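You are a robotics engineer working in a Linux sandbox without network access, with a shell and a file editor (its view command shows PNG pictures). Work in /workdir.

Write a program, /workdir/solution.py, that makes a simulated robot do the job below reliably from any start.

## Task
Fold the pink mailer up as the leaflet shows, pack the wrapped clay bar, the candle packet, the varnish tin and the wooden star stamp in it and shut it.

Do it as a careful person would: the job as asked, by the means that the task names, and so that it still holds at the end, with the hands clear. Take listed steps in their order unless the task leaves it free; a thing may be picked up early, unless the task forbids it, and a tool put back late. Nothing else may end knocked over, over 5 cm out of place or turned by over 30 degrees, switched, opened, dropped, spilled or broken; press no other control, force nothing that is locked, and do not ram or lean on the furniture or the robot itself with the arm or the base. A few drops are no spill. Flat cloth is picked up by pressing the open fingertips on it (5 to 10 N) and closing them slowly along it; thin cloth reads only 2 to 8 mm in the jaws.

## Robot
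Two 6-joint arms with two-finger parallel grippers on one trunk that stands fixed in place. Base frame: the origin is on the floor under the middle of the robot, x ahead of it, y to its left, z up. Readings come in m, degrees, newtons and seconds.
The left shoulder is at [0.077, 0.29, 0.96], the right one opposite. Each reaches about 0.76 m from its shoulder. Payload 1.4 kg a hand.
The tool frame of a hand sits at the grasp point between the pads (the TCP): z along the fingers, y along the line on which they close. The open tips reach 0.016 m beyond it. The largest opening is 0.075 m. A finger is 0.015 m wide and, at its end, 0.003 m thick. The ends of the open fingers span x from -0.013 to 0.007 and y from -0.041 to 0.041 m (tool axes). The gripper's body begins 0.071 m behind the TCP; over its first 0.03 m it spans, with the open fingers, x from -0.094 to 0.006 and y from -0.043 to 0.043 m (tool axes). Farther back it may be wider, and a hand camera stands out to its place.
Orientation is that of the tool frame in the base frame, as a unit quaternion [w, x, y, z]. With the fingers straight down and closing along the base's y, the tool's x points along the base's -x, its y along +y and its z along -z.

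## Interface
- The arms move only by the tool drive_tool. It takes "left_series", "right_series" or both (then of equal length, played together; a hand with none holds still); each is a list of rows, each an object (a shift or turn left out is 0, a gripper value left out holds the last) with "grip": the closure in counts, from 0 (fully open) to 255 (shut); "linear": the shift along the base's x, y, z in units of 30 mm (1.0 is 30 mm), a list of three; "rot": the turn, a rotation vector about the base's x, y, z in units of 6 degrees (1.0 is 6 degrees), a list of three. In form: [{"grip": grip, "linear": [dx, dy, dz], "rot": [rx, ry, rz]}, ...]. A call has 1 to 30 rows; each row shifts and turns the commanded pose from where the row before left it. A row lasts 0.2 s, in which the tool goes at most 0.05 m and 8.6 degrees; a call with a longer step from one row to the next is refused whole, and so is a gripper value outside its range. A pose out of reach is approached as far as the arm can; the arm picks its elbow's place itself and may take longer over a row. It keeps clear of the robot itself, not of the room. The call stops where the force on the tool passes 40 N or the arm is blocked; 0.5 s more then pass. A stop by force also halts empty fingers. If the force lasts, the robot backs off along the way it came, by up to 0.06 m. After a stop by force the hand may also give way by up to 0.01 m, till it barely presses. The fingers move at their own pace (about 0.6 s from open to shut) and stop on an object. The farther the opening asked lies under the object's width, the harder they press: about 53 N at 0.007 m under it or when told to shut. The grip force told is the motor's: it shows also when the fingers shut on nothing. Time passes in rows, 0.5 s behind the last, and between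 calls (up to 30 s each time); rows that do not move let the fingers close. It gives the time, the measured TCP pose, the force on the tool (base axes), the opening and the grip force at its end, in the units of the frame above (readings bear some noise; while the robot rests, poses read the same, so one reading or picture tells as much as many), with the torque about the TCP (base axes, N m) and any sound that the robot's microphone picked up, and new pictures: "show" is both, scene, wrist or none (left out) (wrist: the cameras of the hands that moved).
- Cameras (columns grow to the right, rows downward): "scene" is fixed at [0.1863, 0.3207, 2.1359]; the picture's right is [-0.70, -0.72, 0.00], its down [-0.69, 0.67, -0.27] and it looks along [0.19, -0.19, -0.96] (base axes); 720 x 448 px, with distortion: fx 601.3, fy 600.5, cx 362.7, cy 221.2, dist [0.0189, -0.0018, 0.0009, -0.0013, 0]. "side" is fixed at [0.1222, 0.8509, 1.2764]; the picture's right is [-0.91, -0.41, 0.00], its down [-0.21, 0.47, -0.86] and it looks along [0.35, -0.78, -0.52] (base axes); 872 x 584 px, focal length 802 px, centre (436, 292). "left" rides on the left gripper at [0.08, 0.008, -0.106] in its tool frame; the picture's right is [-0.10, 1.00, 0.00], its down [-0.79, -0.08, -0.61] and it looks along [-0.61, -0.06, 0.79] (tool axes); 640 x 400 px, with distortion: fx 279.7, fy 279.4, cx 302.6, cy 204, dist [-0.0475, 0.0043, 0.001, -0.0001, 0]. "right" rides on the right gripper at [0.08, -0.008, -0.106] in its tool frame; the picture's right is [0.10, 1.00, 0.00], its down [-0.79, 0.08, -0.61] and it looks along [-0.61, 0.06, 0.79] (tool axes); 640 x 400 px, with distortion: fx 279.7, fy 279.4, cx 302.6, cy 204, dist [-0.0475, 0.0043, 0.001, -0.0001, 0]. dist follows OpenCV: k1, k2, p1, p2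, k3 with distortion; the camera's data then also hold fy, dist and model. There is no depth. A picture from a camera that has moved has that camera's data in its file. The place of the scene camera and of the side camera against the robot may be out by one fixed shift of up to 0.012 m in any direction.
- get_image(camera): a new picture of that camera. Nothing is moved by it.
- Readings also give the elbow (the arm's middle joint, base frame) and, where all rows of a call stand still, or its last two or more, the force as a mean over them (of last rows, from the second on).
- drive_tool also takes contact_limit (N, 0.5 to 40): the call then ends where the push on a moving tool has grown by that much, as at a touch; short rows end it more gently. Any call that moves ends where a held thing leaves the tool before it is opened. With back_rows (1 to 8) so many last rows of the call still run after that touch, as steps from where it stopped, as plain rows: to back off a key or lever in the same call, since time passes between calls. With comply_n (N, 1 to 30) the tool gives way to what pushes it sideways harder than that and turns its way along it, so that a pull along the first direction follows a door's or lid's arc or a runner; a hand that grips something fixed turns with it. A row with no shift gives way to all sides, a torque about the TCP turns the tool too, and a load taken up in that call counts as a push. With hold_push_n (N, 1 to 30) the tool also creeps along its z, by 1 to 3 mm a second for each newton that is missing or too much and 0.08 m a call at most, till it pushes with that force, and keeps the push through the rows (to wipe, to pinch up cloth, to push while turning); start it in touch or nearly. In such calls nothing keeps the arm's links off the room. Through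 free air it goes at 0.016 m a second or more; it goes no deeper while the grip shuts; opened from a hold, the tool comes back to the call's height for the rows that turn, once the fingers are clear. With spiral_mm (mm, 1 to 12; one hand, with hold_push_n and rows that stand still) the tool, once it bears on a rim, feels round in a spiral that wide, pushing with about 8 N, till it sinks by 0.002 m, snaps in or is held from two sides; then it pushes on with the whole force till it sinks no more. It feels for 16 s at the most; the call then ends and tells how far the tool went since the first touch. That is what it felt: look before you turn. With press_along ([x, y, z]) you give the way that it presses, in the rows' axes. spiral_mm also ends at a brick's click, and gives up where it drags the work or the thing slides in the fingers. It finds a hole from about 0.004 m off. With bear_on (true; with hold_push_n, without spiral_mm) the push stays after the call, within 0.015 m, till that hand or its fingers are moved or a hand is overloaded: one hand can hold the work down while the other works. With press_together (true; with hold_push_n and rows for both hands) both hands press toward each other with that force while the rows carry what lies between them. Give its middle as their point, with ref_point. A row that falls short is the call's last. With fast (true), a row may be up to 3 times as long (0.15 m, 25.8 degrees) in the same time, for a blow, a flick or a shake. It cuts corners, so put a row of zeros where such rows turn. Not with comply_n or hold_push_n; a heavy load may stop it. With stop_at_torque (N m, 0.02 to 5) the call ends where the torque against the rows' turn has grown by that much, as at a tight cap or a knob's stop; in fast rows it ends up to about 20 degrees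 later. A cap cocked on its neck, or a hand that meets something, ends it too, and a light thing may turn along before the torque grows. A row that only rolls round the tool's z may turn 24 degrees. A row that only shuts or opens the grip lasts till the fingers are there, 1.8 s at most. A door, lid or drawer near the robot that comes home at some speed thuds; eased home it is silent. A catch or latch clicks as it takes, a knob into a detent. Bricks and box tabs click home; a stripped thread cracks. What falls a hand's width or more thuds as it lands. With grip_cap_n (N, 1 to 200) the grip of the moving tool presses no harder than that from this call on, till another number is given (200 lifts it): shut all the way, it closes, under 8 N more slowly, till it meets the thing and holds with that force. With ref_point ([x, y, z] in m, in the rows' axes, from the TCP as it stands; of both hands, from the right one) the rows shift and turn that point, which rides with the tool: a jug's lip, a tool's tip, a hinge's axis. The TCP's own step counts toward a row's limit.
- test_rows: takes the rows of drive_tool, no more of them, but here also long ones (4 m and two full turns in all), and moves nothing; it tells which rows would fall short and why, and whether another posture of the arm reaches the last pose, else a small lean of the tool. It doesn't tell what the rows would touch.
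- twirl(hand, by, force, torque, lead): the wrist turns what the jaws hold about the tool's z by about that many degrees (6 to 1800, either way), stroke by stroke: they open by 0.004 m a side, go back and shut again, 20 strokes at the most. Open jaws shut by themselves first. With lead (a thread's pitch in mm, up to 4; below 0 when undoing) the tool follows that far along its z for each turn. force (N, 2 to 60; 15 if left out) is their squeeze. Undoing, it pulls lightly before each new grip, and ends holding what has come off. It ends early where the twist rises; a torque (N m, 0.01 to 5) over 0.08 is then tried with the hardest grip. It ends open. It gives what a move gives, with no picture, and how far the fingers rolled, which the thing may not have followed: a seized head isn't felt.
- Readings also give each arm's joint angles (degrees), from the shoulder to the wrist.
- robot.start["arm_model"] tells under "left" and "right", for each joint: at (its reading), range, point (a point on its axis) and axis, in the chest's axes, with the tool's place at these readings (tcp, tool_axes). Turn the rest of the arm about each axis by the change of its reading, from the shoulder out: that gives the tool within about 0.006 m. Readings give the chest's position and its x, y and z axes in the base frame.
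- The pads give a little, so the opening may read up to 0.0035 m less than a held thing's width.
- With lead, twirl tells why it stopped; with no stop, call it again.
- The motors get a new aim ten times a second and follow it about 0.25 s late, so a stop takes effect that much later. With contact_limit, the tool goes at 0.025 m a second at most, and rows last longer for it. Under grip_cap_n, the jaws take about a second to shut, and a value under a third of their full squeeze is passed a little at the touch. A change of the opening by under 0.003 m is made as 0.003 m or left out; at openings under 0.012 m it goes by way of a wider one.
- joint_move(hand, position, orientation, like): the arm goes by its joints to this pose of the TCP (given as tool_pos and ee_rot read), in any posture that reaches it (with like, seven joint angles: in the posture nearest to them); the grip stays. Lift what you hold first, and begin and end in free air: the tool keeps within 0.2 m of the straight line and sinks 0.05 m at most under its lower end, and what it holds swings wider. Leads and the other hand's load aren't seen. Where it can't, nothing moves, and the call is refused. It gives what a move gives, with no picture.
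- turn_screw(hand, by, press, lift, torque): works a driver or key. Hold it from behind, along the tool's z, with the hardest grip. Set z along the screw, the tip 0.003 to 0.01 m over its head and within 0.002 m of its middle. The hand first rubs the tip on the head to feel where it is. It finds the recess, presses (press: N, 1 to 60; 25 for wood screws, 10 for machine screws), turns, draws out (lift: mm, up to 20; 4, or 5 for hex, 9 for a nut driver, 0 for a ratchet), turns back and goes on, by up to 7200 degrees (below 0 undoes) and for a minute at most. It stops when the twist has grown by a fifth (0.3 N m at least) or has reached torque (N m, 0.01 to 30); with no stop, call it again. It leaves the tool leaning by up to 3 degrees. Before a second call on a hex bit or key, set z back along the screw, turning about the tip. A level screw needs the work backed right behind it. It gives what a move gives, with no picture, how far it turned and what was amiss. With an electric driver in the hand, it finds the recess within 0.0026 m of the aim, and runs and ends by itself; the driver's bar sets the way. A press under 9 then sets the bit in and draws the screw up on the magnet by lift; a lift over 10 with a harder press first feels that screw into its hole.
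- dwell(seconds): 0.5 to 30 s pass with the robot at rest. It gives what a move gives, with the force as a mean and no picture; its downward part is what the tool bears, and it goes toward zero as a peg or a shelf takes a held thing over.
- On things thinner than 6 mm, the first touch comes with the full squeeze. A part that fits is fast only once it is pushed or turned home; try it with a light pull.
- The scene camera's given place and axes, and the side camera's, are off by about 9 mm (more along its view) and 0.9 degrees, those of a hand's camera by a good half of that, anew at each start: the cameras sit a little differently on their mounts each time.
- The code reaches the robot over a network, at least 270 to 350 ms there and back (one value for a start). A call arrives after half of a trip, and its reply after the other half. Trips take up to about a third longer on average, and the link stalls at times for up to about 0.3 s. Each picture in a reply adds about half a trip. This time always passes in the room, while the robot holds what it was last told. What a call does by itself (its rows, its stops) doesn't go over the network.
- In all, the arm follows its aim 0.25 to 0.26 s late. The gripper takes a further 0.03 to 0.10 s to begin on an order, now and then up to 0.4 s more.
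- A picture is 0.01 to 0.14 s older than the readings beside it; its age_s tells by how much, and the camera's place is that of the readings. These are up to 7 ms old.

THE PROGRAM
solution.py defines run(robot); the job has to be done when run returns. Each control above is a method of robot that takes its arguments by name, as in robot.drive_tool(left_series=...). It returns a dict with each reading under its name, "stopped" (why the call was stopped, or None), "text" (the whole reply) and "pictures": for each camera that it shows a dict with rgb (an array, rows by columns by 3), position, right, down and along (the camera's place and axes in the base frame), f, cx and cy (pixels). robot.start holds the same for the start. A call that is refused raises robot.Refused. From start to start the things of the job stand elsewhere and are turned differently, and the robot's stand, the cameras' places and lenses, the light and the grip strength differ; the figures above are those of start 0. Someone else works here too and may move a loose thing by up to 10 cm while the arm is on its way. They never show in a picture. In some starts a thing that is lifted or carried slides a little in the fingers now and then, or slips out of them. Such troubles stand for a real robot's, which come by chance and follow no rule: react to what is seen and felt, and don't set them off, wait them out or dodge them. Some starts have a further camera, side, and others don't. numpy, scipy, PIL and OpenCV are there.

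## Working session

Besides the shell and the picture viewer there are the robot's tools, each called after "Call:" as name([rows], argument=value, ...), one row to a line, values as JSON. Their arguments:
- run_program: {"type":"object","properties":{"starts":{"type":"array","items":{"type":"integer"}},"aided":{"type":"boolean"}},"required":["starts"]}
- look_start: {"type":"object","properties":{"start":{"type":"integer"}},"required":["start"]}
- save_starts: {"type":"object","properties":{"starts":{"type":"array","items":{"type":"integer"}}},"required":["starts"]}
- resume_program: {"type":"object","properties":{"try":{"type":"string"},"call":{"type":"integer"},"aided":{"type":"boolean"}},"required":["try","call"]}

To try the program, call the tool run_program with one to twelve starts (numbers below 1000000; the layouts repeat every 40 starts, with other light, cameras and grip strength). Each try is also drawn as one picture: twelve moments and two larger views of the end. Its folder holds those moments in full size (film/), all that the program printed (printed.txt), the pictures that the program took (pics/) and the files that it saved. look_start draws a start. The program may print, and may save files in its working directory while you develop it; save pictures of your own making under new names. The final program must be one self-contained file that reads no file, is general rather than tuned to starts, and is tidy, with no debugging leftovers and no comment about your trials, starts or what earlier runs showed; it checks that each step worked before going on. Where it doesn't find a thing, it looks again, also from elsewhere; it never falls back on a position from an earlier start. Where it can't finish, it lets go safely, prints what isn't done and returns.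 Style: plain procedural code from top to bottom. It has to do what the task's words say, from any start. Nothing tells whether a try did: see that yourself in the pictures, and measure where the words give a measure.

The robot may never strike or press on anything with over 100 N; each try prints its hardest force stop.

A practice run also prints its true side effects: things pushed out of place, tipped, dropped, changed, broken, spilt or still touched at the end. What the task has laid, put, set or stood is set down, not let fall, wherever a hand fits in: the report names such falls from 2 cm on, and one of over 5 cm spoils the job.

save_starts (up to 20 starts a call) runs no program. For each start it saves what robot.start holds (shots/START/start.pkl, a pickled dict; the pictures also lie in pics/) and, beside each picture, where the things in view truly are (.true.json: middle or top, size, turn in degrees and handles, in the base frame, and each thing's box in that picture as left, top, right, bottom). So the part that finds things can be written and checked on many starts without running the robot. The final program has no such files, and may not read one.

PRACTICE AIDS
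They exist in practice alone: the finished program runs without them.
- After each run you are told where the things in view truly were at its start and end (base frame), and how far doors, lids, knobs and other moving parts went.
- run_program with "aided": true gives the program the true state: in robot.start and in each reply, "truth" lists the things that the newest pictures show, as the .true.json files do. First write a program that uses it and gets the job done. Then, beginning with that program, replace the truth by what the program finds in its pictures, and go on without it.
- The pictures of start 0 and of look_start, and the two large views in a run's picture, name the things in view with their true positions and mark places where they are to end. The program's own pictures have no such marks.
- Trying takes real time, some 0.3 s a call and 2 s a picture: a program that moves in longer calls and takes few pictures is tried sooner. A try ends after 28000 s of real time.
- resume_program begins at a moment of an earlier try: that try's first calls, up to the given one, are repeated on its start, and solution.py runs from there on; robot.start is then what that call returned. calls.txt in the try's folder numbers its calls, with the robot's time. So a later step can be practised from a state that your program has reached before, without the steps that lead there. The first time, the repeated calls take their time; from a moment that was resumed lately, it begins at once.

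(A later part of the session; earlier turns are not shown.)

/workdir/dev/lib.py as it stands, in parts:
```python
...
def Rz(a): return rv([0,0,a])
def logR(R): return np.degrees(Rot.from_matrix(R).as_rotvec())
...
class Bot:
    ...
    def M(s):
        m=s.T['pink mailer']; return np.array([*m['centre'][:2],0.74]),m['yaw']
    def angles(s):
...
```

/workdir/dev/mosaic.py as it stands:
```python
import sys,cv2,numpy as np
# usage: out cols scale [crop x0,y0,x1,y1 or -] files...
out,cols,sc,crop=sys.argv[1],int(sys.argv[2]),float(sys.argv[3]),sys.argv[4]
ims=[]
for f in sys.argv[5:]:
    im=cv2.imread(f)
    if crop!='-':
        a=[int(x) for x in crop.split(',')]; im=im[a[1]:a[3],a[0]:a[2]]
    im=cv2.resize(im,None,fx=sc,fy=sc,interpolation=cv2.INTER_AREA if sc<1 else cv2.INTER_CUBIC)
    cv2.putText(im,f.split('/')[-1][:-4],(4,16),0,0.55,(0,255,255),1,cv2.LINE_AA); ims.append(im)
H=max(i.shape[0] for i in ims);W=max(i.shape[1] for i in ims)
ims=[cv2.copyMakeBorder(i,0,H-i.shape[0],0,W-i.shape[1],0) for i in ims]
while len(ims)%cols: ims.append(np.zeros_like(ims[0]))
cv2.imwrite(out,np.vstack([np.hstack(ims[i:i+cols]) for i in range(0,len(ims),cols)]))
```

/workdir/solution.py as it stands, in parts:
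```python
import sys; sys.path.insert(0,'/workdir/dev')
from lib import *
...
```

```bash
cd /workdir; ls runs; R=$(ls -d runs/* | tail -1); grep -v "t0 $" $R/out.txt | head;  python3 dev/mosaic.py tmp/a.png 4 0.6 - $(ls $R/pics/0[0-9][0-9]_left.png | head -9 | tail -8) $(ls $R/pics/0[0-9][0-9]_right.png | head -5 | tail -4)
```

```text
003_start0
004_start22
005_start22
006_start22
007_start22
008_start13
008_start22
008_start7
[38] 127s  | l p[380.  -55.5 976. ] e[ 130.  -535.5   -4. ] er[ 10.6 -25.3 -24.6] F[-0.8  1.5  0.8] w0.0 | M[0.463, -0.025, 0.741] y-67 t0  left hand out of reach, approached as far as the arm can: row 2 (row 2: joint 4 at its end (1 is at the shoulder); short by 0.011 m and 0.0 degrees)
[39] 130s  | r p[ 344.7 -231.6  916.6] e[ -74.1 -171.6   47.1] er[ 0.8  0.5 -4.9] F[-1.9  0.2  0.2] w75.0 | M[0.463, -0.025, 0.741] y-67 t0  right hand out of reach, approached as far as the arm can: row 8 (row 8: the arm would meet the other arm; short by 0.035 m and 1.0 degrees)
[40] 131s  | r p[ 347.5 -231.3  916.3] e[-137.7 -179.9   72.9] er[  6.5  33.7 -10.6] F[-0.3 -0.8 -0.1] w75.0 | M[0.463, -0.025, 0.741] y-67 t0  right hand out of reach, approached as far as the arm can: row 1 (row 1: the arm would meet the other arm; short by 0.013 m and 6.0 degrees)
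[43] 136s  | r p[ 304.4 -266.8  949.5] e[ -98.3 -121.2   33.3] er[ -0.4  28.  -14.1] F[-0.1  0.3 -0.9] w75.0 | M[0.463, -0.025, 0.741] y-67 t0  right hand out of reach, approached as far as the arm can: row 1 (row 1: joint 4 at its end (1 is at the shoulder); short by 0.035 m and 4.0 degrees)
[44] 138s  | r p[ 327.1 -211.9  953.2] e[-163.5 -231.9   35.5] er[-23.6  46.  -51. ] F[-0.5 -0.4 -0.8] w0.0 | M[0.463, -0.025, 0.741] y-67 t0  right hand out of reach, approached as far as the arm can: row 4 (row 4: the arm would meet the other arm; short by 0.018 m and 6.0 degrees)
[47] 146s  | r p[ 295.5 -249.2  911.1] e[ -83.2 -301.5   -4.7] er[-16.8  30.1 -82.2] F[1.8 0.2 0. ] w0.0 | M[0.463, -0.025, 0.741] y-67 t0  right hand out of reach, approached as far as the arm can: row 3 (row 3: the arm would meet the other arm; short by 0.017 m and 3.0 degrees)
[48] 148s  | r p[ 280.7 -382.   869.4] e[ -86.2 -284.3   -0.2] er[-42.   28.4 -69.7] F[-1.1  1.   0.6] w75.0 | M[0.463, -0.025, 0.741] y-67 t0  right hand out of reach, approached as far as the arm can: row 5 (row 5: joint 4 at its end (1 is at the shoulder); short by 0.017 m and 4.0 degrees)
[51] 155s  | r p[ 371.1 -277.4  823.8] e[ -79.3 -176.4  -42.7] er[  -5.    81.  -120.4] F[-2.2  0.7  0.4] w75.0 | M[0.463, -0.025, 0.741] y-67 t0  right hand out of reach, approached as far as the arm can: row 2 (row 2: joint 4 at its end (1 is at the shoulder); short by 0.006 m and 3.0 degrees)
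[53] 160s  | r p[ 330.7 -184.2  815.5] e[0. 0. 0.] er[0. 0. 0.] F[4.  0.8 1.8] w0.0 | M[0.463, -0.025, 0.741] y-67 t0  stops so far: 1, the hardest at 40 N stopped in row 6 (right hand): the force on the tool passed its limit at 40 N (the readings are from after the stop); the commanded pose is now the measured one
[54] 163s  | r p[ 391.1 -104.5  823.4] e[ -94.9 -134.9  -10.9] er[ 14.6  69.6 -73. ] F[-3.5 -0.7 -0.3] w74.5 | M[0.463, -0.025, 0.741] y-67 t0  right hand out of reach, approached as far as the arm can: row 11 (row 11: the arm would meet the other arm; short by 0.008 m and 6.0 degrees) stops so far: 1, the hardest at 40 N
```

View /workdir/tmp/a.png

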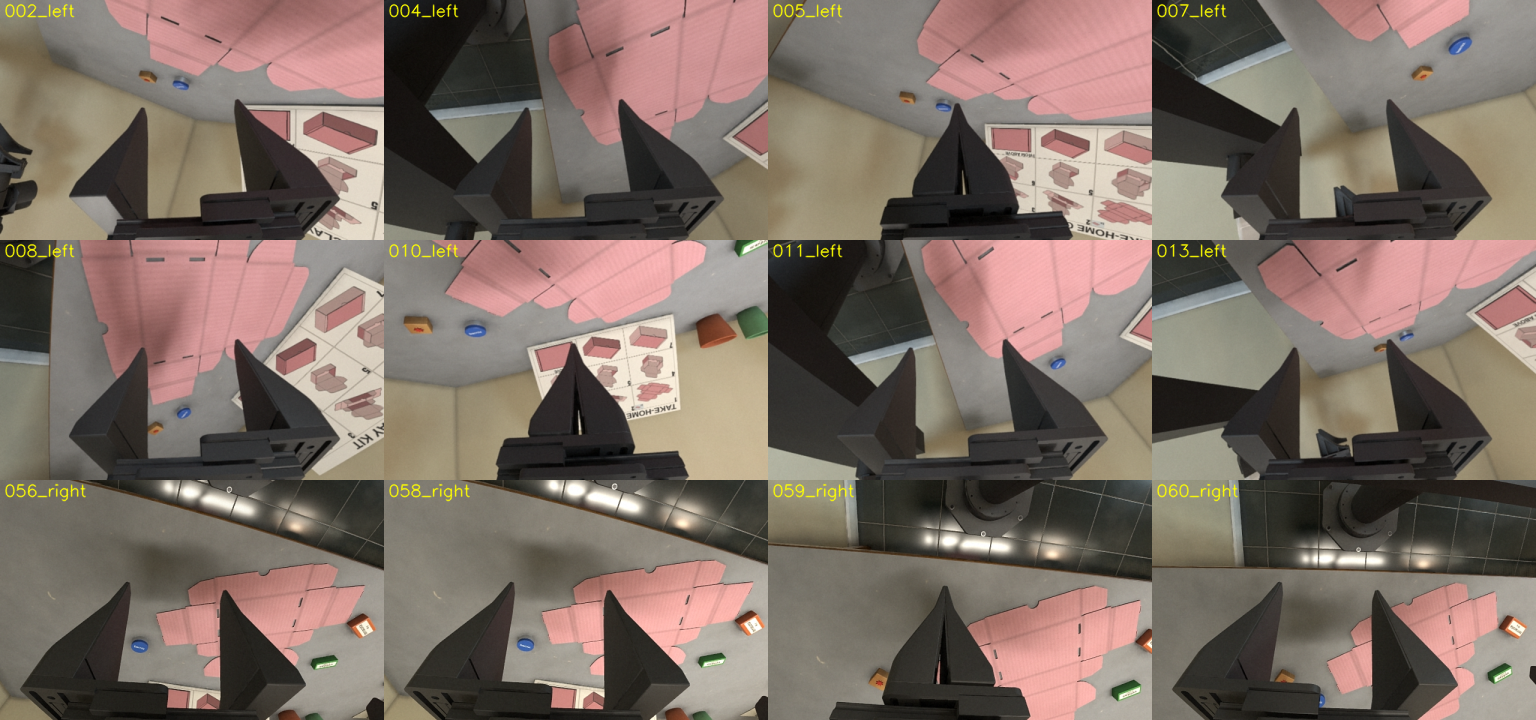

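```bash
cd /workdir; cat > dev/vis.py <<'E'
import numpy as np, cv2
from lib import *
def camKD(p):
    return np.array([[p['f'],0,p['cx']],[0,p.get('fy',p['f']),p['cy']],[0,0,1.]]), np.array(p.get('dist',np.zeros(5)),float)
def camRt(p):
    U,_,V=np.linalg.svd(np.c_[p['right'],p['down'],p['along']]); return U@V,np.array(p['position'],float)
def proj(p,X,Rt=None):
    R,t=Rt or camRt(p); K,D=camKD(p)
    c=(np.asarray(X)-t)@R; z=np.maximum(c[...,2],1e-3); x=c[...,0]/z;y=c[...,1]/z
    r2=np.minimum(x*x+y*y,4.0); k=1+D[0]*r2+D[1]*r2*r2
    xd=x*k+2*D[2]*x*y+D[3]*(r2+2*x*x); yd=y*k+D[2]*(r2+2*y*y)+2*D[3]*x*y
    return np.stack([K[0,0]*xd+K[0,2],K[1,1]*yd+K[1,2]],-1)
def rectify(p,c,yaw,Rt=None,res=0.5,xr=(-240,240),yr=(-135,295),z=0.743):
    xs=np.arange(xr[0],xr[1]+1e-6,res);ys=np.arange(yr[1],yr[0]-1e-6,-res)
    X,Y=np.meshgrid(xs,ys); P=np.stack([X/1000,Y/1000,0*X],-1)@Rz(yaw).T+[c[0],c[1],z]
    uv=proj(p,P,Rt).astype(np.float32)
    return cv2.remap(p['rgb'],uv[...,0],uv[...,1],cv2.INTER_CUBIC)
E
python3 - <<'E'
import sys; sys.path.insert(0,'/workdir/dev')
from vis import *
d=pickle.load(open('runs/008_start22/data.pkl','rb'))
m=d['T']['pink mailer']
im=rectify(d['side'],m['centre'],m['yaw'],res=0.4)
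im=np.ascontiguousarray(im[:,:,::-1])
for x in range(-220,221,20):
    cv2.line(im,(int((x+240)/0.4),0),(int((x+240)/0.4),12),(0,255,255),1); cv2.putText(im,str(x),(int((x+240)/0.4)-15,25),0,0.4,(0,255,255),1)
for y in range(-120,281,20):
    cv2.line(im,(0,int((295-y)/0.4)),(12,int((295-y)/0.4)),(0,255,255),1); cv2.putText(im,str(y),(14,int((295-y)/0.4)+4),0,0.4,(0,255,255),1)
cv2.imwrite('tmp/a.png',im)
E
```

```text
(no output)
```

View /workdir/tmp/a.png

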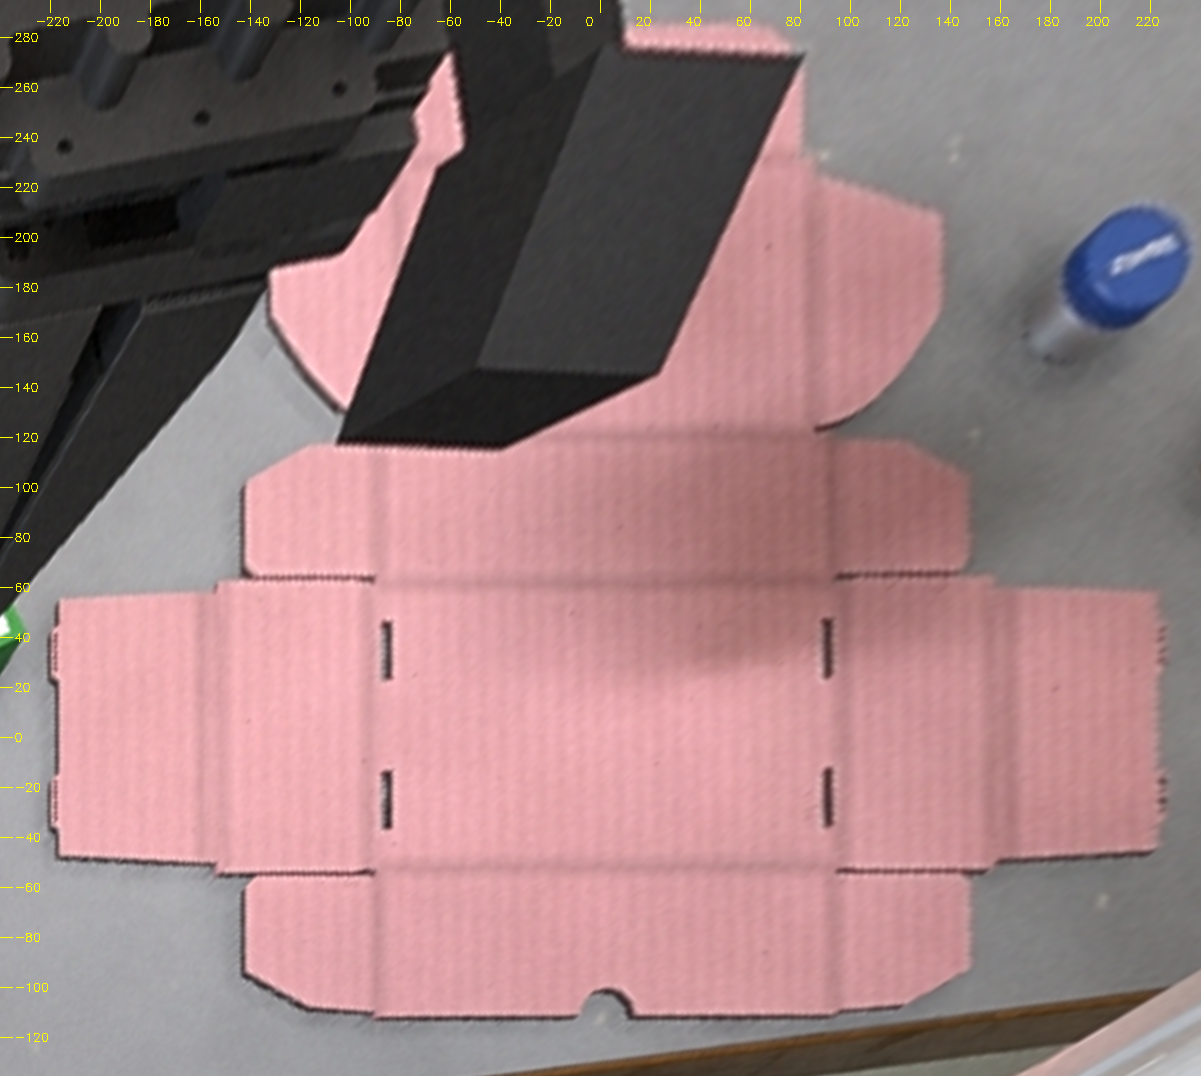

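```bash
cd /workdir; cat >> dev/vis.py <<'E'
HALF=np.array([(0,-105),(7,-108),(10.5,-115.5),(92,-115.5),(92,-114),(118,-112),(144,-98),(144,-63),(140,-59),(154,-58),(154,-55),(218,-51.5),(218,-40),(221,-39),(221,-20),(218,-19),
 (218,19),(221,20),(221,39),(218,40),(218,51.5),(154,55),(154,58),(140,59),(144,63),(144,98),(118,112),(92,114),(83,117),(100,125),(120,143),(134,165),(134,201),(83,217),(79,225),(79,265),(75,274),(65,278),(0,278)],float)
def outline(half): return np.vstack([half,(half*[-1,1])[-2:0:-1]])
def samples(poly,step=4,minlen=7):
    P=[];N=[]
    for a,b in zip(poly,np.roll(poly,-1,0)):
        L=np.linalg.norm(b-a)
        if L<minlen: continue
        n=max(1,int((L-3)/step)); t=(b-a)/L
        for s in 1.5+(np.arange(n)+.5)*(L-3)/n: P.append(a+t*s);N.append([t[1],-t[0]])
    return np.array(P),np.array(N)
def pinkness(rgb):
    f=rgb.astype(np.float32); return f[...,0]-f[...,1]
def bil(im,uv): 
    sh=uv.shape[:-1]; uv=uv.reshape(-1,sh[-1],2).astype(np.float32)
    return cv2.remap(im,uv[...,0],uv[...,1],cv2.INTER_LINEAR,borderMode=cv2.BORDER_REPLICATE).reshape(sh+im.shape[2:])
def find_edges(p,X,Nn,Rt,rng):
    pk=cv2.GaussianBlur(pinkness(p['rgb']),(0,0),0.7); g=cv2.GaussianBlur(p['rgb'].astype(np.float32).mean(2),(0,0),0.7)
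    H,W=pk.shape
    T=np.cross(Nn,[0,0,1.]); uv=proj(p,X,Rt); t=proj(p,X+T*1e-3,Rt)-uv; n=proj(p,X+Nn*1e-3,Rt)-uv
    m=np.c_[t[:,1],-t[:,0]]; m/=np.linalg.norm(m,axis=1)[:,None]+1e-9; m*=np.sign((m*n).sum(1))[:,None]
    c=(X-Rt[1])@Rt[0]
    s=np.arange(-rng-4,rng+4.01,0.5); S=uv[:,None]+s[None,:,None]*m[:,None]
    v=bil(pk,S); gv=bil(g,S)
    d=v[:,6:-10]-v[:,10:-6]; inn=v[:,2:-14]; out=v[:,14:-2]; ss=s[8:-8]
    ok=(inn>20)&(out<0.5*inn)&(gv[:,16:]>0.42*gv[:,:-16])
    sc=np.where(ok,d,0)*(1-0.3*np.abs(ss)/rng); i=np.clip(sc.argmax(1),1,len(ss)-2); k=np.arange(len(i))
    a,b,cc=d[k,i-1],d[k,i],d[k,i+1]; off=ss[i]+0.5*np.clip(0.5*(a-cc)/np.minimum(a-2*b+cc,-1e-3),-1,1)
    e=uv+off[:,None]*m
    good=(sc[k,i]>7)&(c[:,2]>0.03)&(e[:,0]>4)&(e[:,0]<W-5)&(e[:,1]>4)&(e[:,1]<H-5)&(np.hypot(c[:,0],c[:,1])<1.6*c[:,2])
    return good,e,m
from scipy.optimize import least_squares
def refine_cam(p,X,Nn,Rt,ranges=(30,20,12,6,3,3)):
    R0,t0=Rt; x=np.zeros(6)
    def mk(x): return rv(x[:3])@R0,t0+x[3:]/1000
    for rng in ranges:
        good,e,m=find_edges(p,X,Nn,mk(x),rng)
        if good.sum()<20: return None
        f=lambda x: np.r_[((proj(p,X[good],mk(x))-e[good])*m[good]).sum(1),x[:3]/10*rng/3,x[3:]/30*rng/3]
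        r=least_squares(f,x,loss='cauchy',f_scale=max(0.4,rng/5)); x=r.x
    res=r.fun[:-6]; inl=np.abs(res)<1
    Jm=r.jac[:-6][inl]; cov=np.linalg.inv(Jm.T@Jm+1e-6*np.eye(6))*0.25
    return dict(Rt=mk(x),x=x,n=inl.sum(),tot=good.sum(),rms=np.sqrt(np.mean(res[inl]**2)),sd=np.sqrt(np.diag(cov)),idx=np.where(good)[0],e=e[good],m=m[good],res=res)
def world_edges(c,yaw,half=None):
    P,N=samples(outline(HALF if half is None else half)); Q=Rz(yaw)
    return np.c_[P/1000,0*P[:,0]]@Q.T+[c[0],c[1],0.743],np.c_[N,0*N[:,0]]@Q.T
E
cat > dev/t1.py <<'E'
import sys; sys.path.insert(0,'/workdir/dev')
from vis import *
np.set_printoptions(precision=1)
acc=0;wt=0
for run in ('008_start22','008_start13','008_start7'):
    d=pickle.load(open(f'runs/{run}/data.pkl','rb'))
    m=d['T']['pink mailer']; X,N=world_edges(m['centre'],m['yaw'])
    ok=0
    for k,s in enumerate(d['data']):
        p=s['pic']; r=refine_cam(p,X,N,camRt(p))
        if r is None: continue
        if k%6==0: print(run,k,s['h'],r['x'],r['n'],r['tot'],round(r['rms'],2),r['sd'])
        if r['n']>0.75*r['tot'] and r['n']>90 and r['sd'][3:].max()<1.5:
            ok+=1
            im=rectify(p,m['centre'],m['yaw'],r['Rt'],res=0.25).astype(np.float32)
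            xs=np.arange(-240,240.01,.25);ys=np.arange(295,-135.01,-.25);XX,YY=np.meshgrid(xs,ys)
            P=np.stack([XX/1000,YY/1000,0*XX],-1)@Rz(m['yaw']).T+[*m['centre'][:2],0.743]
            dd=np.linalg.norm(P-r['Rt'][1],axis=2); cs=(r['Rt'][1][2]-0.743)/dd
            cc=(P-r['Rt'][1])@r['Rt'][0]
            w=((cs/dd)**4*(cv2.erode((im.mean(2)>70).astype(np.uint8),np.ones((5,5)))*0.95+0.05*(im.mean(2)>5))*(np.hypot(cc[...,0],cc[...,1])<1.5*cc[...,2])).astype(np.float32)
            acc=acc+im*w[...,None]; wt=wt+w
    print(ok)
acc=acc+acc[:,::-1];wt=wt+wt[:,::-1]
im=(acc/(wt[...,None]+1e-9)).clip(0,255).astype(np.uint8)[:,:,::-1].copy()
cv2.imwrite('tmp/template.png',im)
E
time python3 dev/t1.py; cat > dev/t2.py <<'E'
import sys; sys.path.insert(0,'/workdir/dev')
from vis import *
im=cv2.imread('tmp/template.png')
pk=pinkness(im[:,:,::-1]); m=(cv2.GaussianBlur(pk,(0,0),1.5)>28).astype(np.uint8)
cs,_=cv2.findContours(m[:,960:].copy(),cv2.RETR_LIST,cv2.CHAIN_APPROX_NONE)
for c in sorted(cs,key=len)[::-1][:3]:
    a=cv2.approxPolyDP(c,1.8,True)[:,0].astype(float); print([(round(x*.25,1),round(295-y*.25,1)) for x,y in a.tolist()])
for x,y in HALF: cv2.circle(im,(int((x+240)*4),int((295-y)*4)),2,(0,255,255),-1)
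cv2.imwrite('tmp/a.png',cv2.resize(im[:,900:],None,fx=.75,fy=.75,interpolation=cv2.INTER_AREA))
E
python3 dev/t2.py
```

```text
008_start22 0 left [ 3.   4.5  1.6 -0.3  8.1 -7.8] 168 183 0.41 [0.1 0.  0.1 0.4 0.5 0.5]
008_start22 6 left [ 4.5  2.3  1.5  7.3 10.6 -3.1] 187 197 0.35 [0.1 0.1 0.1 0.4 0.6 0.5]
008_start22 12 left [ 3.8  2.5  1.   7.6 10.7  3.6] 205 231 0.36 [0.  0.  0.  0.2 0.2 0.2]
008_start22 18 left [ 3.9  3.5  1.8  3.8 14.  -5.5] 209 233 0.37 [0.1 0.  0.1 0.4 0.5 0.3]
008_start22 24 left [11.9 -1.4 -0.6 11.3  9.4 64.2] 79 123 0.4 [0.1 0.2 0.1 1.1 0.5 0.9]
008_start22 30 left [ 4.1  3.2  2.2 -1.   8.1 -7.7] 112 119 0.35 [0.1 0.1 0.1 0.6 0.8 0.9]
008_start22 36 right [  0.1  -4.3   5.5  -1.5 -11.    2.9] 216 232 0.45 [0.1 0.1 0.1 0.3 0.5 0.4]
008_start22 42 right [  0.4  -3.9   5.6  -2.5 -10.4   1.9] 223 237 0.38 [0.1 0.1 0.  0.3 0.5 0.4]
008_start22 48 right [ 2.  -6.3  5.2  2.8 -4.5 -5.8] 132 136 0.27 [0.1 0.1 0.1 0.5 0.7 0.8]
008_start22 54 right [-1.9 -4.4  3.5 -2.7 -0.6 11.9] 148 156 0.26 [0.1 0.1 0.1 0.2 0.5 0.7]
008_start22 60 right [ 0.8 -6.3  4.9  6.6  3.1  9.2] 194 196 0.32 [0.1 0.1 0.1 0.7 0.7 0.9]
008_start22 66 right [ 0.4 -3.7  5.5  3.8  6.1 11.6] 121 124 0.3 [0.2 0.2 0.1 1.1 1.  1.4]
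69
008_start13 0 left [-1.3 -3.2 -0.7 -2.8  2.7 -3.1] 147 150 0.35 [0.1 0.1 0.2 1.  0.6 0.5]
008_start13 6 left [ -1.7  -2.9  -1.  -13.6  -0.4  -1.4] 224 227 0.36 [0.1 0.  0.1 0.3 0.6 0.2]
008_start13 12 left [ -1.8  -2.   -0.7 -11.4  -0.    0.3] 259 265 0.36 [0.  0.  0.1 0.2 0.6 0.2]
008_start13 18 left [ -1.4  -3.3  -0.4 -14.9  -1.1  -3.9] 176 183 0.42 [0.1 0.1 0.1 0.3 0.6 0.3]
008_start13 24 left [ -2.1  -2.3  -0.8 -10.1   2.8  -3.1] 228 239 0.44 [0.1 0.1 0.1 0.2 0.6 0.3]
008_start13 30 left [-1.  -3.7 -0.6 -3.4  0.3 -2.8] 217 221 0.33 [0.1 0.1 0.1 0.6 0.3 0.3]
008_start13 36 right [-5.7  0.4  4.6 24.5 -2.   4.1] 151 154 0.28 [0.1 0.1 0.1 0.3 0.5 0.7]
008_start13 42 right [-0.6  0.4  5.  16.4 13.4 -3. ] 143 144 0.31 [0.1 0.1 0.1 0.4 0.9 0.7]
008_start13 48 right [-1.3 -0.7  3.3 22.  -3.6 -3.8] 175 184 0.35 [0.1 0.1 0.1 0.7 0.3 0.9]
008_start13 54 right [-4.8  0.8  4.9 24.7 -5.8 -0.4] 140 155 0.32 [0.1 0.1 0.1 0.6 0.7 0.8]
008_start13 60 right [-3.   3.1  5.1 24.1  6.  -5.2] 191 206 0.35 [0.1 0.1 0.1 0.4 0.7 0.4]
008_start13 66 right [-0.6 -0.5  4.4 21.8  4.5 -2.5] 109 115 0.32 [0.2 0.1 0.2 0.9 0.9 1.1]
62
008_start7 0 left [ -2.4  -2.1   1.1 -10.9  -6.7   2.3] 135 139 0.37 [0.1 0.1 0.2 0.9 0.7 0.5]
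008_start7 6 left [ -3.5  -2.4   1.9 -23.4  -2.   -8.5] 152 157 0.42 [0.1 0.1 0.1 0.8 0.5 1.1]
008_start7 12 left [ -2.4  -2.9   2.  -10.5 -12.2  -4.3] 200 226 0.41 [0.1 0.1 0.  0.3 0.4 0.3]
008_start7 18 left [ -3.2  -2.8   2.1 -22.7   3.1  -4.7] 170 187 0.35 [0.1 0.1 0.  0.4 0.3 0.4]
008_start7 24 left [-2.1 -3.   1.8 -9.4 -9.4 -3.3] 216 234 0.41 [0.1 0.1 0.  0.3 0.6 0.3]
008_start7 30 left [ -2.3  -1.7   1.5 -17.2  -7.1  -1.5] 99 100 0.28 [0.2 0.2 0.1 0.5 1.2 1.5]
008_start7 36 right [ 0.   2.6  0.1  6.4 -0.6  0.1] 276 278 0.36 [0.1 0.1 0.1 0.5 0.5 0.5]
008_start7 42 right [ 1.8  2.  -0.4 10.9 -2.1 -0.7] 89 89 0.3 [0.2 0.1 0.1 0.7 1.4 0.9]
008_start7 48 right [ 1.   2.1 -1.8 14.2  4.1 -1.7] 112 118 0.3 [0.1 0.1 0.1 0.6 0.5 0.6]
008_start7 54 right [-0.7  3.4 -0.1 13.5  0.5  3. ] 215 222 0.34 [0.1 0.1 0.1 0.5 1.1 0.5]
008_start7 60 right [-0.3  3.1 -0.7 12.9 -5.6 -5.6] 99 99 0.33 [0.2 0.3 0.1 0.4 0.8 1.7]
008_start7 66 right [-0.   3.3 -0.4 13.1  7.6  8.4] 198 200 0.28 [0.1 0.1 0.1 0.7 0.9 0.8]
61
[(0.0, 278.8), (0.0, -105.0), (4.0, -105.8), (6.8, -107.5), (9.0, -110.0), (11.2, -115.0), (15.8, -115.8), (90.2, -115.5), (93.8, -113.5), (118.2, -111.8), (141.8, -99.0), (143.8, -97.2), (144.0, -64.5), (140.5, -60.0), (140.8, -58.8), (154.0, -58.0), (155.5, -55.0), (156.8, -54.0), (216.5, -51.0), (217.5, -50.2), (218.0, -41.8), (220.5, -38.5), (220.8, -30.0), (220.5, -20.8), (218.0, -18.0), (217.8, -14.8), (218.0, 17.2), (220.8, 21.8), (220.8, 38.2), (218.0, 42.8), (217.8, 50.5), (216.8, 51.5), (169.8, 54.0), (157.5, 54.0), (155.5, 54.8), (154.8, 57.8), (153.2, 58.5), (143.2, 58.5), (140.5, 59.5), (144.0, 65.5), (144.0, 96.0), (143.5, 98.0), (119.0, 112.0), (94.0, 113.8), (88.2, 117.5), (89.2, 118.8), (99.2, 123.2), (110.0, 131.8), (118.0, 140.8), (124.8, 150.0), (131.5, 161.0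), (133.5, 166.0), (133.5, 199.0), (132.8, 201.0), (129.0, 203.2), (88.8, 217.0), (85.0, 219.2), (83.5, 223.8), (79.2, 227.2), (78.8, 229.0), (78.8, 253.8), (77.0, 263.5), (72.5, 271.0), (66.0, 276.0), (64.0, 277.0), (55.5, 278.8)]
[(86.8, -18.5), (88.2, -18.5), (89.8, -21.2), (89.2, -39.2), (88.0, -41.0), (86.0, -40.5), (85.5, -38.0), (85.8, -20.2)]
[(87.0, 40.2), (88.0, 40.2), (89.5, 38.2), (89.5, 20.5), (88.2, 18.5), (87.0, 18.5), (85.8, 20.2), (85.8, 38.5)]
real	5m12.157s
user	4m3.064s
sys	1m14.759s
```

View /workdir/tmp/a.png

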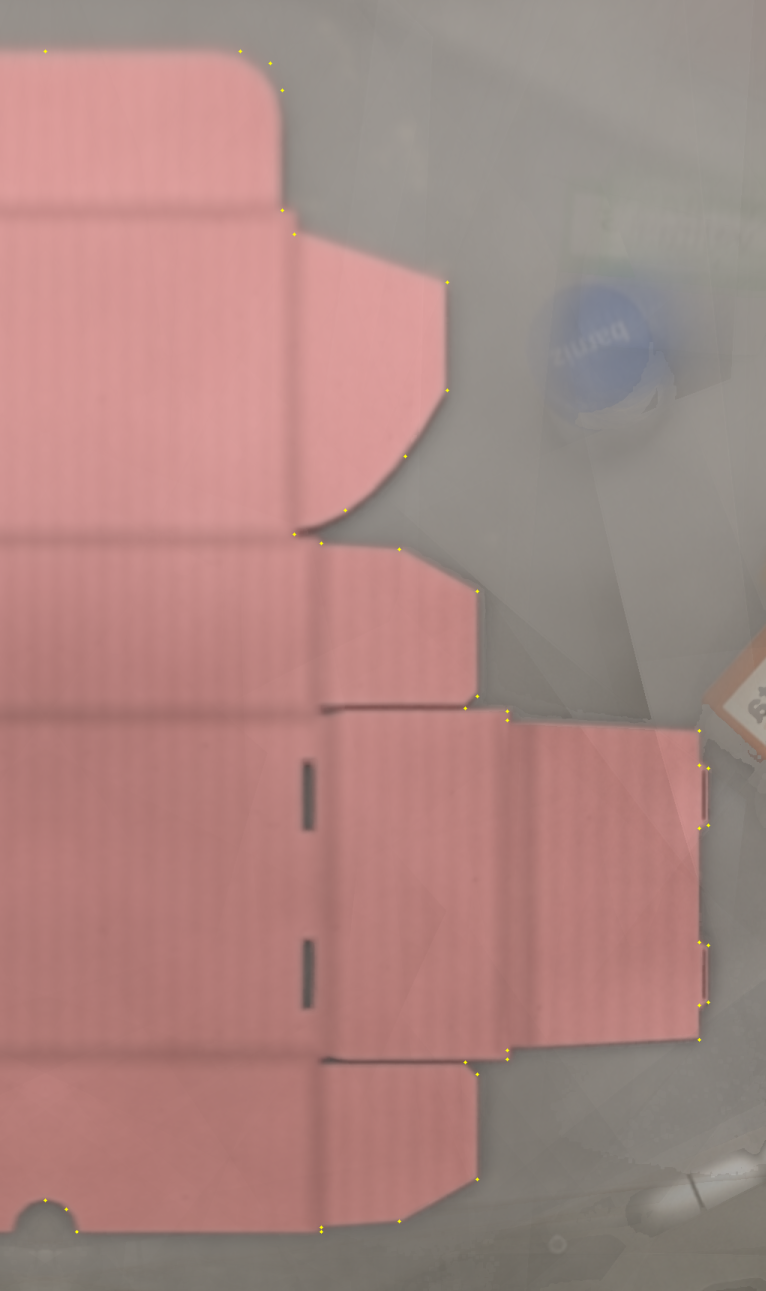

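```bash
cd /workdir; python3 - <<'E'
s=open('dev/vis.py').read()
i=s.index('HALF=');j=s.index('def outline')
s=s[:i]+'''HALF=np.array([(0,-104.5),(7,-107.5),(10.5,-115.2),(91,-115.2),(92,-113.3),(117.8,-111.4),(143.3,-97.5),(143.3,-63),(139.5,-58.7),(153.5,-57.9),(153.5,-54.3),(217,-50.8),(217,-41),(219.7,-38.5),(219.7,-20.5),(217,-18),
 (217,18),(219.7,20.5),(219.7,38.5),(217,41),(217,50.8),(153.5,54.3),(153.5,57.9),(139.5,58.7),(143.3,63),(143.3,97.5),(117.8,111.4),(92,113.3),(86,117),(98.7,122.6),(109.5,131.2),(117.5,140.2),(124.3,149.3),(133,164),(133,200.7),(84,217.5),(83,224),(78.5,226),(78.5,254),(76.5,262.5),(72,269.8),(65,275.2),(56,277.4),(0,277.4)],float)
'''+s[j:]
open('dev/vis.py','w').write(s)
E
cat > dev/t1.py <<'E'
import sys; sys.path.insert(0,'/workdir/dev')
from vis import *
out={}
for run in ('008_start22','008_start13','008_start7'):
    d=pickle.load(open(f'runs/{run}/data.pkl','rb'))
    m=d['T']['pink mailer']; X,N=world_edges(m['centre'],m['yaw'])
    L=[]
    for k,s in enumerate(d['data']):
        p=s.pop('pic'); r=refine_cam(p,X,N,camRt(p)); s['cam']=camRt(p); s['p']={a:b for a,b in p.items() if a!='rgb'}
        s['r']=r if r is not None and r['n']>0.8*r['tot'] and r['n']>90 and r['sd'][3:].max()<1.5 else None
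        L.append(s)
    out[run]=(L,X,d['model'])
pickle.dump(out,open('tmp/pnp.pkl','wb'))
E
export OMP_NUM_THREADS=1 OPENBLAS_NUM_THREADS=1; time python3 dev/t1.py; cat > dev/t3.py <<'E'
import sys; sys.path.insert(0,'/workdir/dev')
from vis import *
np.set_printoptions(precision=2)
out=pickle.load(open('tmp/pnp.pkl','rb'))
for run,(L,X,model) in out.items():
  for h in ('left','right'):
    A=Arm(model[h]); S=[s for s in L if s['h']==h and s['r']]
    R,t=S[0]['cam']; p,Rt=S[0]['pose']; Rc=Rt.T@R; tc=Rt.T@(t-p)
    for s in S:
        s['qq']=A.ik(*s['pose'],s['q'])[0]; s['qc']=A.ik(*s['cmd'],s['q'])[0]
        p,R,P,ax=A.fk(s['qq'],True)
        coms=[(P[1]+P[2])/2,(P[2]+P[3])/2,(P[3]+P[4])/2,P[4],P[5]+R[:,2]*0.02]; ms=[1.47,0.98,0.47,0.4,0.6]
        s['g']=np.array([sum(np.cross(c-P[j],[0,0,-9.81*m])@ax[j] for i,(c,m) in enumerate(zip(coms,ms)) if i+1>=j) for j in range(6)])
    if run[-2:]=='22': print(h,Rc,tc,np.array([s['g'] for s in S]).mean(0),np.array([s['g'] for s in S]).std(0))
    def res(x,use):
        o=[]
        for s in S:
            q=s['qq']+x[:6]+use[0]*x[12:18]*s['g']+use[1]*x[18:24]*np.sign(s['g'])+use[2]*x[24:30]*(s['qq']-A.at)/100+use[3]*x[36:42]*np.clip(s['qq']-s['qc'],-1,1)
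            p,R=A.fk(q); Rr=rv(x[30:33])
            p=Rr@(p-[.43,0,.74])+[.43,0,.74]+x[33:36]/1000; R=Rr@R
            RC=R@rv(x[6:9])@Rc; TC=p+R@(tc+x[9:12]/1000)
            Rm,tm=s['r']['Rt']; tip=np.array([0,0,0.016])
            v=RC.T@(p+R@tip-TC)
            o.append(np.r_[logR(RC@Rm.T)*3,((TC+RC@v)-(tm+Rm@v))*1000])
        return np.r_[np.ravel(o),x[:6]/3,x[6:9]/0.6,x[9:12]/4,x[12:30]/2,x[30:33]/[.3,.3,.5],x[33:36]/1,x[36:42]]
    for use in ((0,0,0,0),(1,0,0,0),(1,1,0,0),(1,1,1,1)):
        r=least_squares(res,np.zeros(42),args=(use,),loss='soft_l1',max_nfev=8); e=r.fun[:6*len(S)].reshape(-1,6)
        print(run,h,len(S),use,'rms rot',e[:,:3].std(0)/3,'tip',e[:,3:].std(0),'\n    off',r.x[:6],'cam',r.x[6:12],'base',r.x[30:36],*[r.x[a:a+6] for a,u in zip((12,18,24,36),use) if u])
E
time python3 dev/t3.py
```

```text
left [[-0.1  -0.79 -0.61]
 [ 1.   -0.08 -0.06]
 [-0.   -0.61  0.79]] [ 0.08  0.01 -0.11] [ 0.    9.5   5.03  0.56  0.06 -0.  ] [0.   1.59 0.28 0.24 0.09 0.  ]
008_start22 left 35 (0, 0, 0, 0) rms rot [0.34 0.34 0.28] tip [1.92 2.83 2.92] 
    off [-0.78  1.33 -0.35  2.12  1.28  0.62] cam [-0.2   0.94 -1.1   2.88  0.53  1.22] base [ 0.45  0.47 -1.07  1.36 -0.8  -0.49]
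008_start22 left 35 (1, 0, 0, 0) rms rot [0.34 0.26 0.26] tip [2.98 3.25 2.82] 
    off [-0.79  1.82 -0.05  0.78  1.12  0.63] cam [-0.38  0.68 -1.04  1.41  0.34  0.66] base [ 0.19  1.01 -1.03  0.75 -0.32 -0.34] [-0.   -0.11  0.21  0.04 -0.17 -0.  ]
008_start22 left 35 (1, 1, 0, 0) rms rot [0.37 0.36 0.28] tip [2.52 3.11 2.12] 
    off [-0.74  1.53 -0.22  1.04  1.13  0.68] cam [-0.42  0.95 -1.13  1.75  0.39  0.69] base [ 0.38  0.8  -1.11  0.81 -0.37 -0.3 ] [ 0.   -0.2   0.15 -0.19 -0.28 -0.  ] [ 0.    1.52 -0.21  0.35  0.1   0.05]
008_start22 left 35 (1, 1, 1, 1) rms rot [0.37 0.36 0.23] tip [2.07 2.51 2.13] 
    off [-0.58  1.04 -0.25  0.95  1.17  0.86] cam [-0.31  0.88 -1.04  1.79  0.26  0.4 ] base [ 0.34  0.67 -1.17  0.62 -0.23 -0.2 ] [ 0.   -0.06  0.09  0.29 -0.15 -0.  ] [ 0.    1.03 -0.25  0.41  0.13  0.09] [-1.08 -0.82  0.19  0.2   0.27 -0.05] [ 0.61  0.25  0.18 -0.28  0.1   0.13]
right [[ 0.1  -0.79 -0.61]
 [ 1.    0.08  0.06]
 [ 0.   -0.61  0.79]] [ 0.08 -0.01 -0.11] [ 0.   10.55  5.2   0.56  0.02  0.  ] [0.   1.43 0.27 0.25 0.1  0.  ]
008_start22 right 35 (0, 0, 0, 0) rms rot [0.19 0.27 0.19] tip [1.23 1.18 0.8 ] 
    off [ 1.19  0.06  0.55 -3.26  0.45 -5.57] cam [  0.25  -0.12   0.07   1.65  -2.66 -10.41] base [-0.05 -0.83 -0.92 -3.55 -1.96  0.84]
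008_start22 right 35 (1, 0, 0, 0) rms rot [1.04 0.96 0.35] tip [4.63 2.98 3.  ] 
    off [ 0.56 -0.13 -0.04 -0.21  0.43 -1.  ] cam [ 0.55 -0.24 -0.71  0.1  -0.13 -0.08] base [-0.07 -0.75  0.59 -0.06 -0.05 -0.01] [-0.   -0.05 -0.12  0.09  0.03 -0.  ]
008_start22 right 35 (1, 1, 0, 0) rms rot [0.98 0.81 0.45] tip [4.43 2.86 2.98] 
    off [ 0.56 -0.11 -0.03 -0.18  0.38 -0.9 ] cam [ 0.49 -0.21 -0.66  0.09 -0.11 -0.07] base [-0.08 -0.69  0.53 -0.06 -0.04 -0.01] [ 0.   -0.05 -0.09  0.09  0.03 -0.  ] [ 0.   -0.11 -0.03 -0.18  0.08 -0.74]
008_start22 right 35 (1, 1, 1, 1) rms rot [0.99 0.82 0.46] tip [4.34 2.6  2.89] 
    off [ 0.42 -0.08 -0.01 -0.18  0.4  -0.85] cam [ 0.49 -0.18 -0.6   0.08 -0.12 -0.05] base [-0.04 -0.63  0.49 -0.04 -0.05 -0.02] [ 0.   -0.08 -0.05  0.06  0.03 -0.  ] [ 0.   -0.08 -0.01 -0.18  0.08 -0.7 ] [ 0.32  0.06 -0.04 -0.04 -0.06 -0.17] [ 0.11 -0.17  0.14  0.19  0.09 -0.26]
008_start13 left 32 (0, 0, 0, 0) rms rot [0.29 0.3  0.16] tip [1.55 1.61 2.18] 
    off [ 0.51  0.3  -0.29 -2.91 -0.03 -0.9 ] cam [ 0.25  0.1   0.09  4.2   3.82 -2.74] base [  0.28  -0.65   1.03 -10.41   3.43   0.55]
008_start13 left 32 (1, 0, 0, 0) rms rot [0.42 0.52 0.2 ] tip [3.45 2.68 3.  ] 
    off [ 0.5  -0.12 -0.02 -0.34 -0.05 -0.01] cam [-0.04 -0.29  0.07  0.12 -0.02 -0.03] base [-0.48 -0.8  -0.02 -0.14  0.04 -0.05] [-0.    0.   -0.04 -0.22  0.03 -0.  ]
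008_start13 left 32 (1, 1, 0, 0) rms rot [0.39 0.46 0.19] tip [3.39 2.69 3.  ] 
    off [ 0.51 -0.11 -0.01 -0.31 -0.06  0.01] cam [-0.03 -0.28  0.07  0.11 -0.03 -0.02] base [-0.45 -0.77 -0.   -0.14  0.04 -0.04] [ 0.   -0.    0.02 -0.2   0.02 -0.  ] [ 0.   -0.11 -0.01 -0.31  0.13 -0.1 ]
008_start13 left 32 (1, 1, 1, 1) rms rot [0.42 0.4  0.19] tip [3.   2.41 2.68] 
    off [ 0.5  -0.07  0.01 -0.3  -0.06  0.02] cam [-0.   -0.25  0.08  0.1  -0.04 -0.01] base [-0.4  -0.71  0.01 -0.12  0.02 -0.05] [ 0.   -0.03  0.05 -0.19  0.02 -0.  ] [ 0.   -0.07  0.01 -0.3   0.09 -0.08] [ 0.03  0.06 -0.1   0.14 -0.03 -0.  ] [ 0.   -0.08  0.27  0.1   0.16 -0.  ]
008_start13 right 32 (0, 0, 0, 0) rms rot [0.3  0.2  0.22] tip [1.99 1.74 1.72] 
    off [-1.26  1.18 -0.8   2.36 -1.4  -5.25] cam [ 0.6  -0.26  0.05 -9.19 -1.54  7.25] base [-0.97 -0.04  1.28  3.88  2.61 -0.82]
008_start13 right 32 (1, 0, 0, 0) rms rot [1.66 1.14 0.53] tip [5.3  8.06 6.47] 
    off [-0.03  0.29 -0.1   0.03  0.11 -1.04] cam [ 0.16  0.22 -0.7  -0.15 -0.15  0.11] base [-0.24  0.55  1.14  0.19 -0.02 -0.03] [-0.    0.22 -0.37  0.16 -0.07  0.  ]
008_start13 right 32 (1, 1, 0, 0) rms rot [1.34 1.18 0.7 ] tip [5.11 7.17 6.55] 
    off [-0.03  0.27 -0.1   0.02  0.13 -0.93] cam [ 0.14  0.23 -0.61 -0.13 -0.14  0.1 ] base [-0.25  0.5   1.01  0.17 -0.02 -0.03] [ 0.    0.22 -0.4   0.14 -0.05  0.  ] [ 0.    0.27 -0.1   0.18 -0.43  0.65]
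008_start13 right 32 (1, 1, 1, 1) rms rot [1.67 1.42 0.64] tip [4.47 7.48 5.51] 
    off [-0.01  0.13 -0.08 -0.03  0.08 -0.45] cam [ 0.1   0.12 -0.29 -0.06 -0.07  0.05] base [-0.14  0.24  0.49  0.09 -0.01 -0.02] [-0.    0.24 -0.34  0.04 -0.02  0.  ] [-0.    0.13 -0.08  0.04 -0.21  0.32] [-0.07 -0.06  0.08 -0.03  0.04  0.15] [ 0.05  0.22 -0.25  0.15 -0.11  0.02]
008_start7 left 34 (0, 0, 0, 0) rms rot [0.24 0.17 0.18] tip [0.95 1.19 1.07] 
    off [ 0.35 -0.41  1.02 -3.29 -0.7   2.9 ] cam [ 0.1  -0.22  1.24 -1.15 -3.49  0.36] base [-0.04 -1.36  0.98 -5.65  3.14  0.54]
008_start7 left 34 (1, 0, 0, 0) rms rot [0.42 0.6  0.34] tip [2.44 2.79 1.98] 
    off [ 1.03 -0.17  0.16 -1.28 -0.39  1.66] cam [ 0.56 -1.03 -0.12  0.   -0.71  0.14] base [-0.59 -2.25  1.74 -0.36 -0.14 -0.17] [-0.   -0.01  0.07 -0.8   0.02  0.  ]
008_start7 left 34 (1, 1, 0, 0) rms rot [0.35 0.57 0.39] tip [2.22 2.34 2.21] 
    off [ 0.99 -0.34  0.17 -0.99 -0.4   1.56] cam [ 0.58 -0.85  0.12  0.01 -0.77  0.08] base [-0.34 -2.07  1.62 -0.38 -0.1  -0.09] [-0.   -0.04  0.21 -0.67  0.04  0.  ] [-0.   -0.34  0.17 -0.99  0.13  0.66]
008_start7 left 34 (1, 1, 1, 1) rms rot [0.52 0.32 0.23] tip [4.07 3.37 2.89] 
    off [ 0.68 -0.01 -0.01 -0.25 -0.33  0.28] cam [ 0.13 -0.18 -0.05  0.02 -0.11  0.04] base [-0.13 -0.47  0.3  -0.1  -0.07 -0.04] [ 0.    0.02 -0.15 -0.17 -0.01  0.  ] [-0.   -0.01 -0.01 -0.25 -0.07  0.19] [-0.02  0.01 -0.01  0.12  0.02 -0.13] [ 0.03  0.2   0.02 -0.02  0.07  0.02]
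008_start7 right 29 (0, 0, 0, 0) rms rot [0.34 0.26 0.4 ] tip [1.29 2.13 1.43] 
    off [-0.89  1.   -0.67  2.65 -0.66  2.73] cam [-0.1  -0.48 -1.72 -0.57  2.44  4.99] base [-0.13 -0.3   1.6   3.3   2.16 -1.11]
008_start7 right 29 (1, 0, 0, 0) rms rot [0.32 0.2  0.41] tip [1.08 1.27 1.08] 
    off [-0.06 -0.52  0.5   2.22 -0.32  0.95] cam [-0.25 -0.25 -0.12 -1.06  5.09  6.78] base [-0.05 -0.16  0.53 12.5  -2.05  0.31] [-0.    0.07 -0.01  0.77 -0.11 -0.  ]
008_start7 right 29 (1, 1, 0, 0) rms rot [0.42 0.31 0.43] tip [1.27 2.62 1.62] 
    off [-0.62  1.37 -0.81  2.08 -0.16  1.48] cam [-0.38 -0.16 -1.89 -0.42  1.77  3.02] base [-0.11  0.04  1.22  1.73  1.09 -0.56] [-0.   -0.15  0.12 -0.14 -0.67 -0.  ] [ 0.    1.33 -0.78  0.15  0.01 -1.44]
008_start7 right 29 (1, 1, 1, 1) rms rot [0.53 0.43 0.43] tip [2.15 2.51 1.6 ] 
    off [ 0.13  1.34 -0.65  1.07 -0.05  1.02] cam [-0.5   0.04 -1.25 -0.26  1.14  1.33] base [-0.3   0.31  0.9   0.91  0.62 -0.48] [-0.   -0.15  0.24  0.14 -0.17  0.  ] [-0.    1.33 -0.64  0.04 -0.   -1.02] [-0.74 -0.76 -0.51 -0.52  0.52  0.07] [ 0.22 -0.28 -0.55  0.12 -0.02  0.33]
real	0m27.977s
user	0m27.610s
sys	0m0.243s

real	1m16.401s
user	1m16.323s
sys	0m0.044s
```

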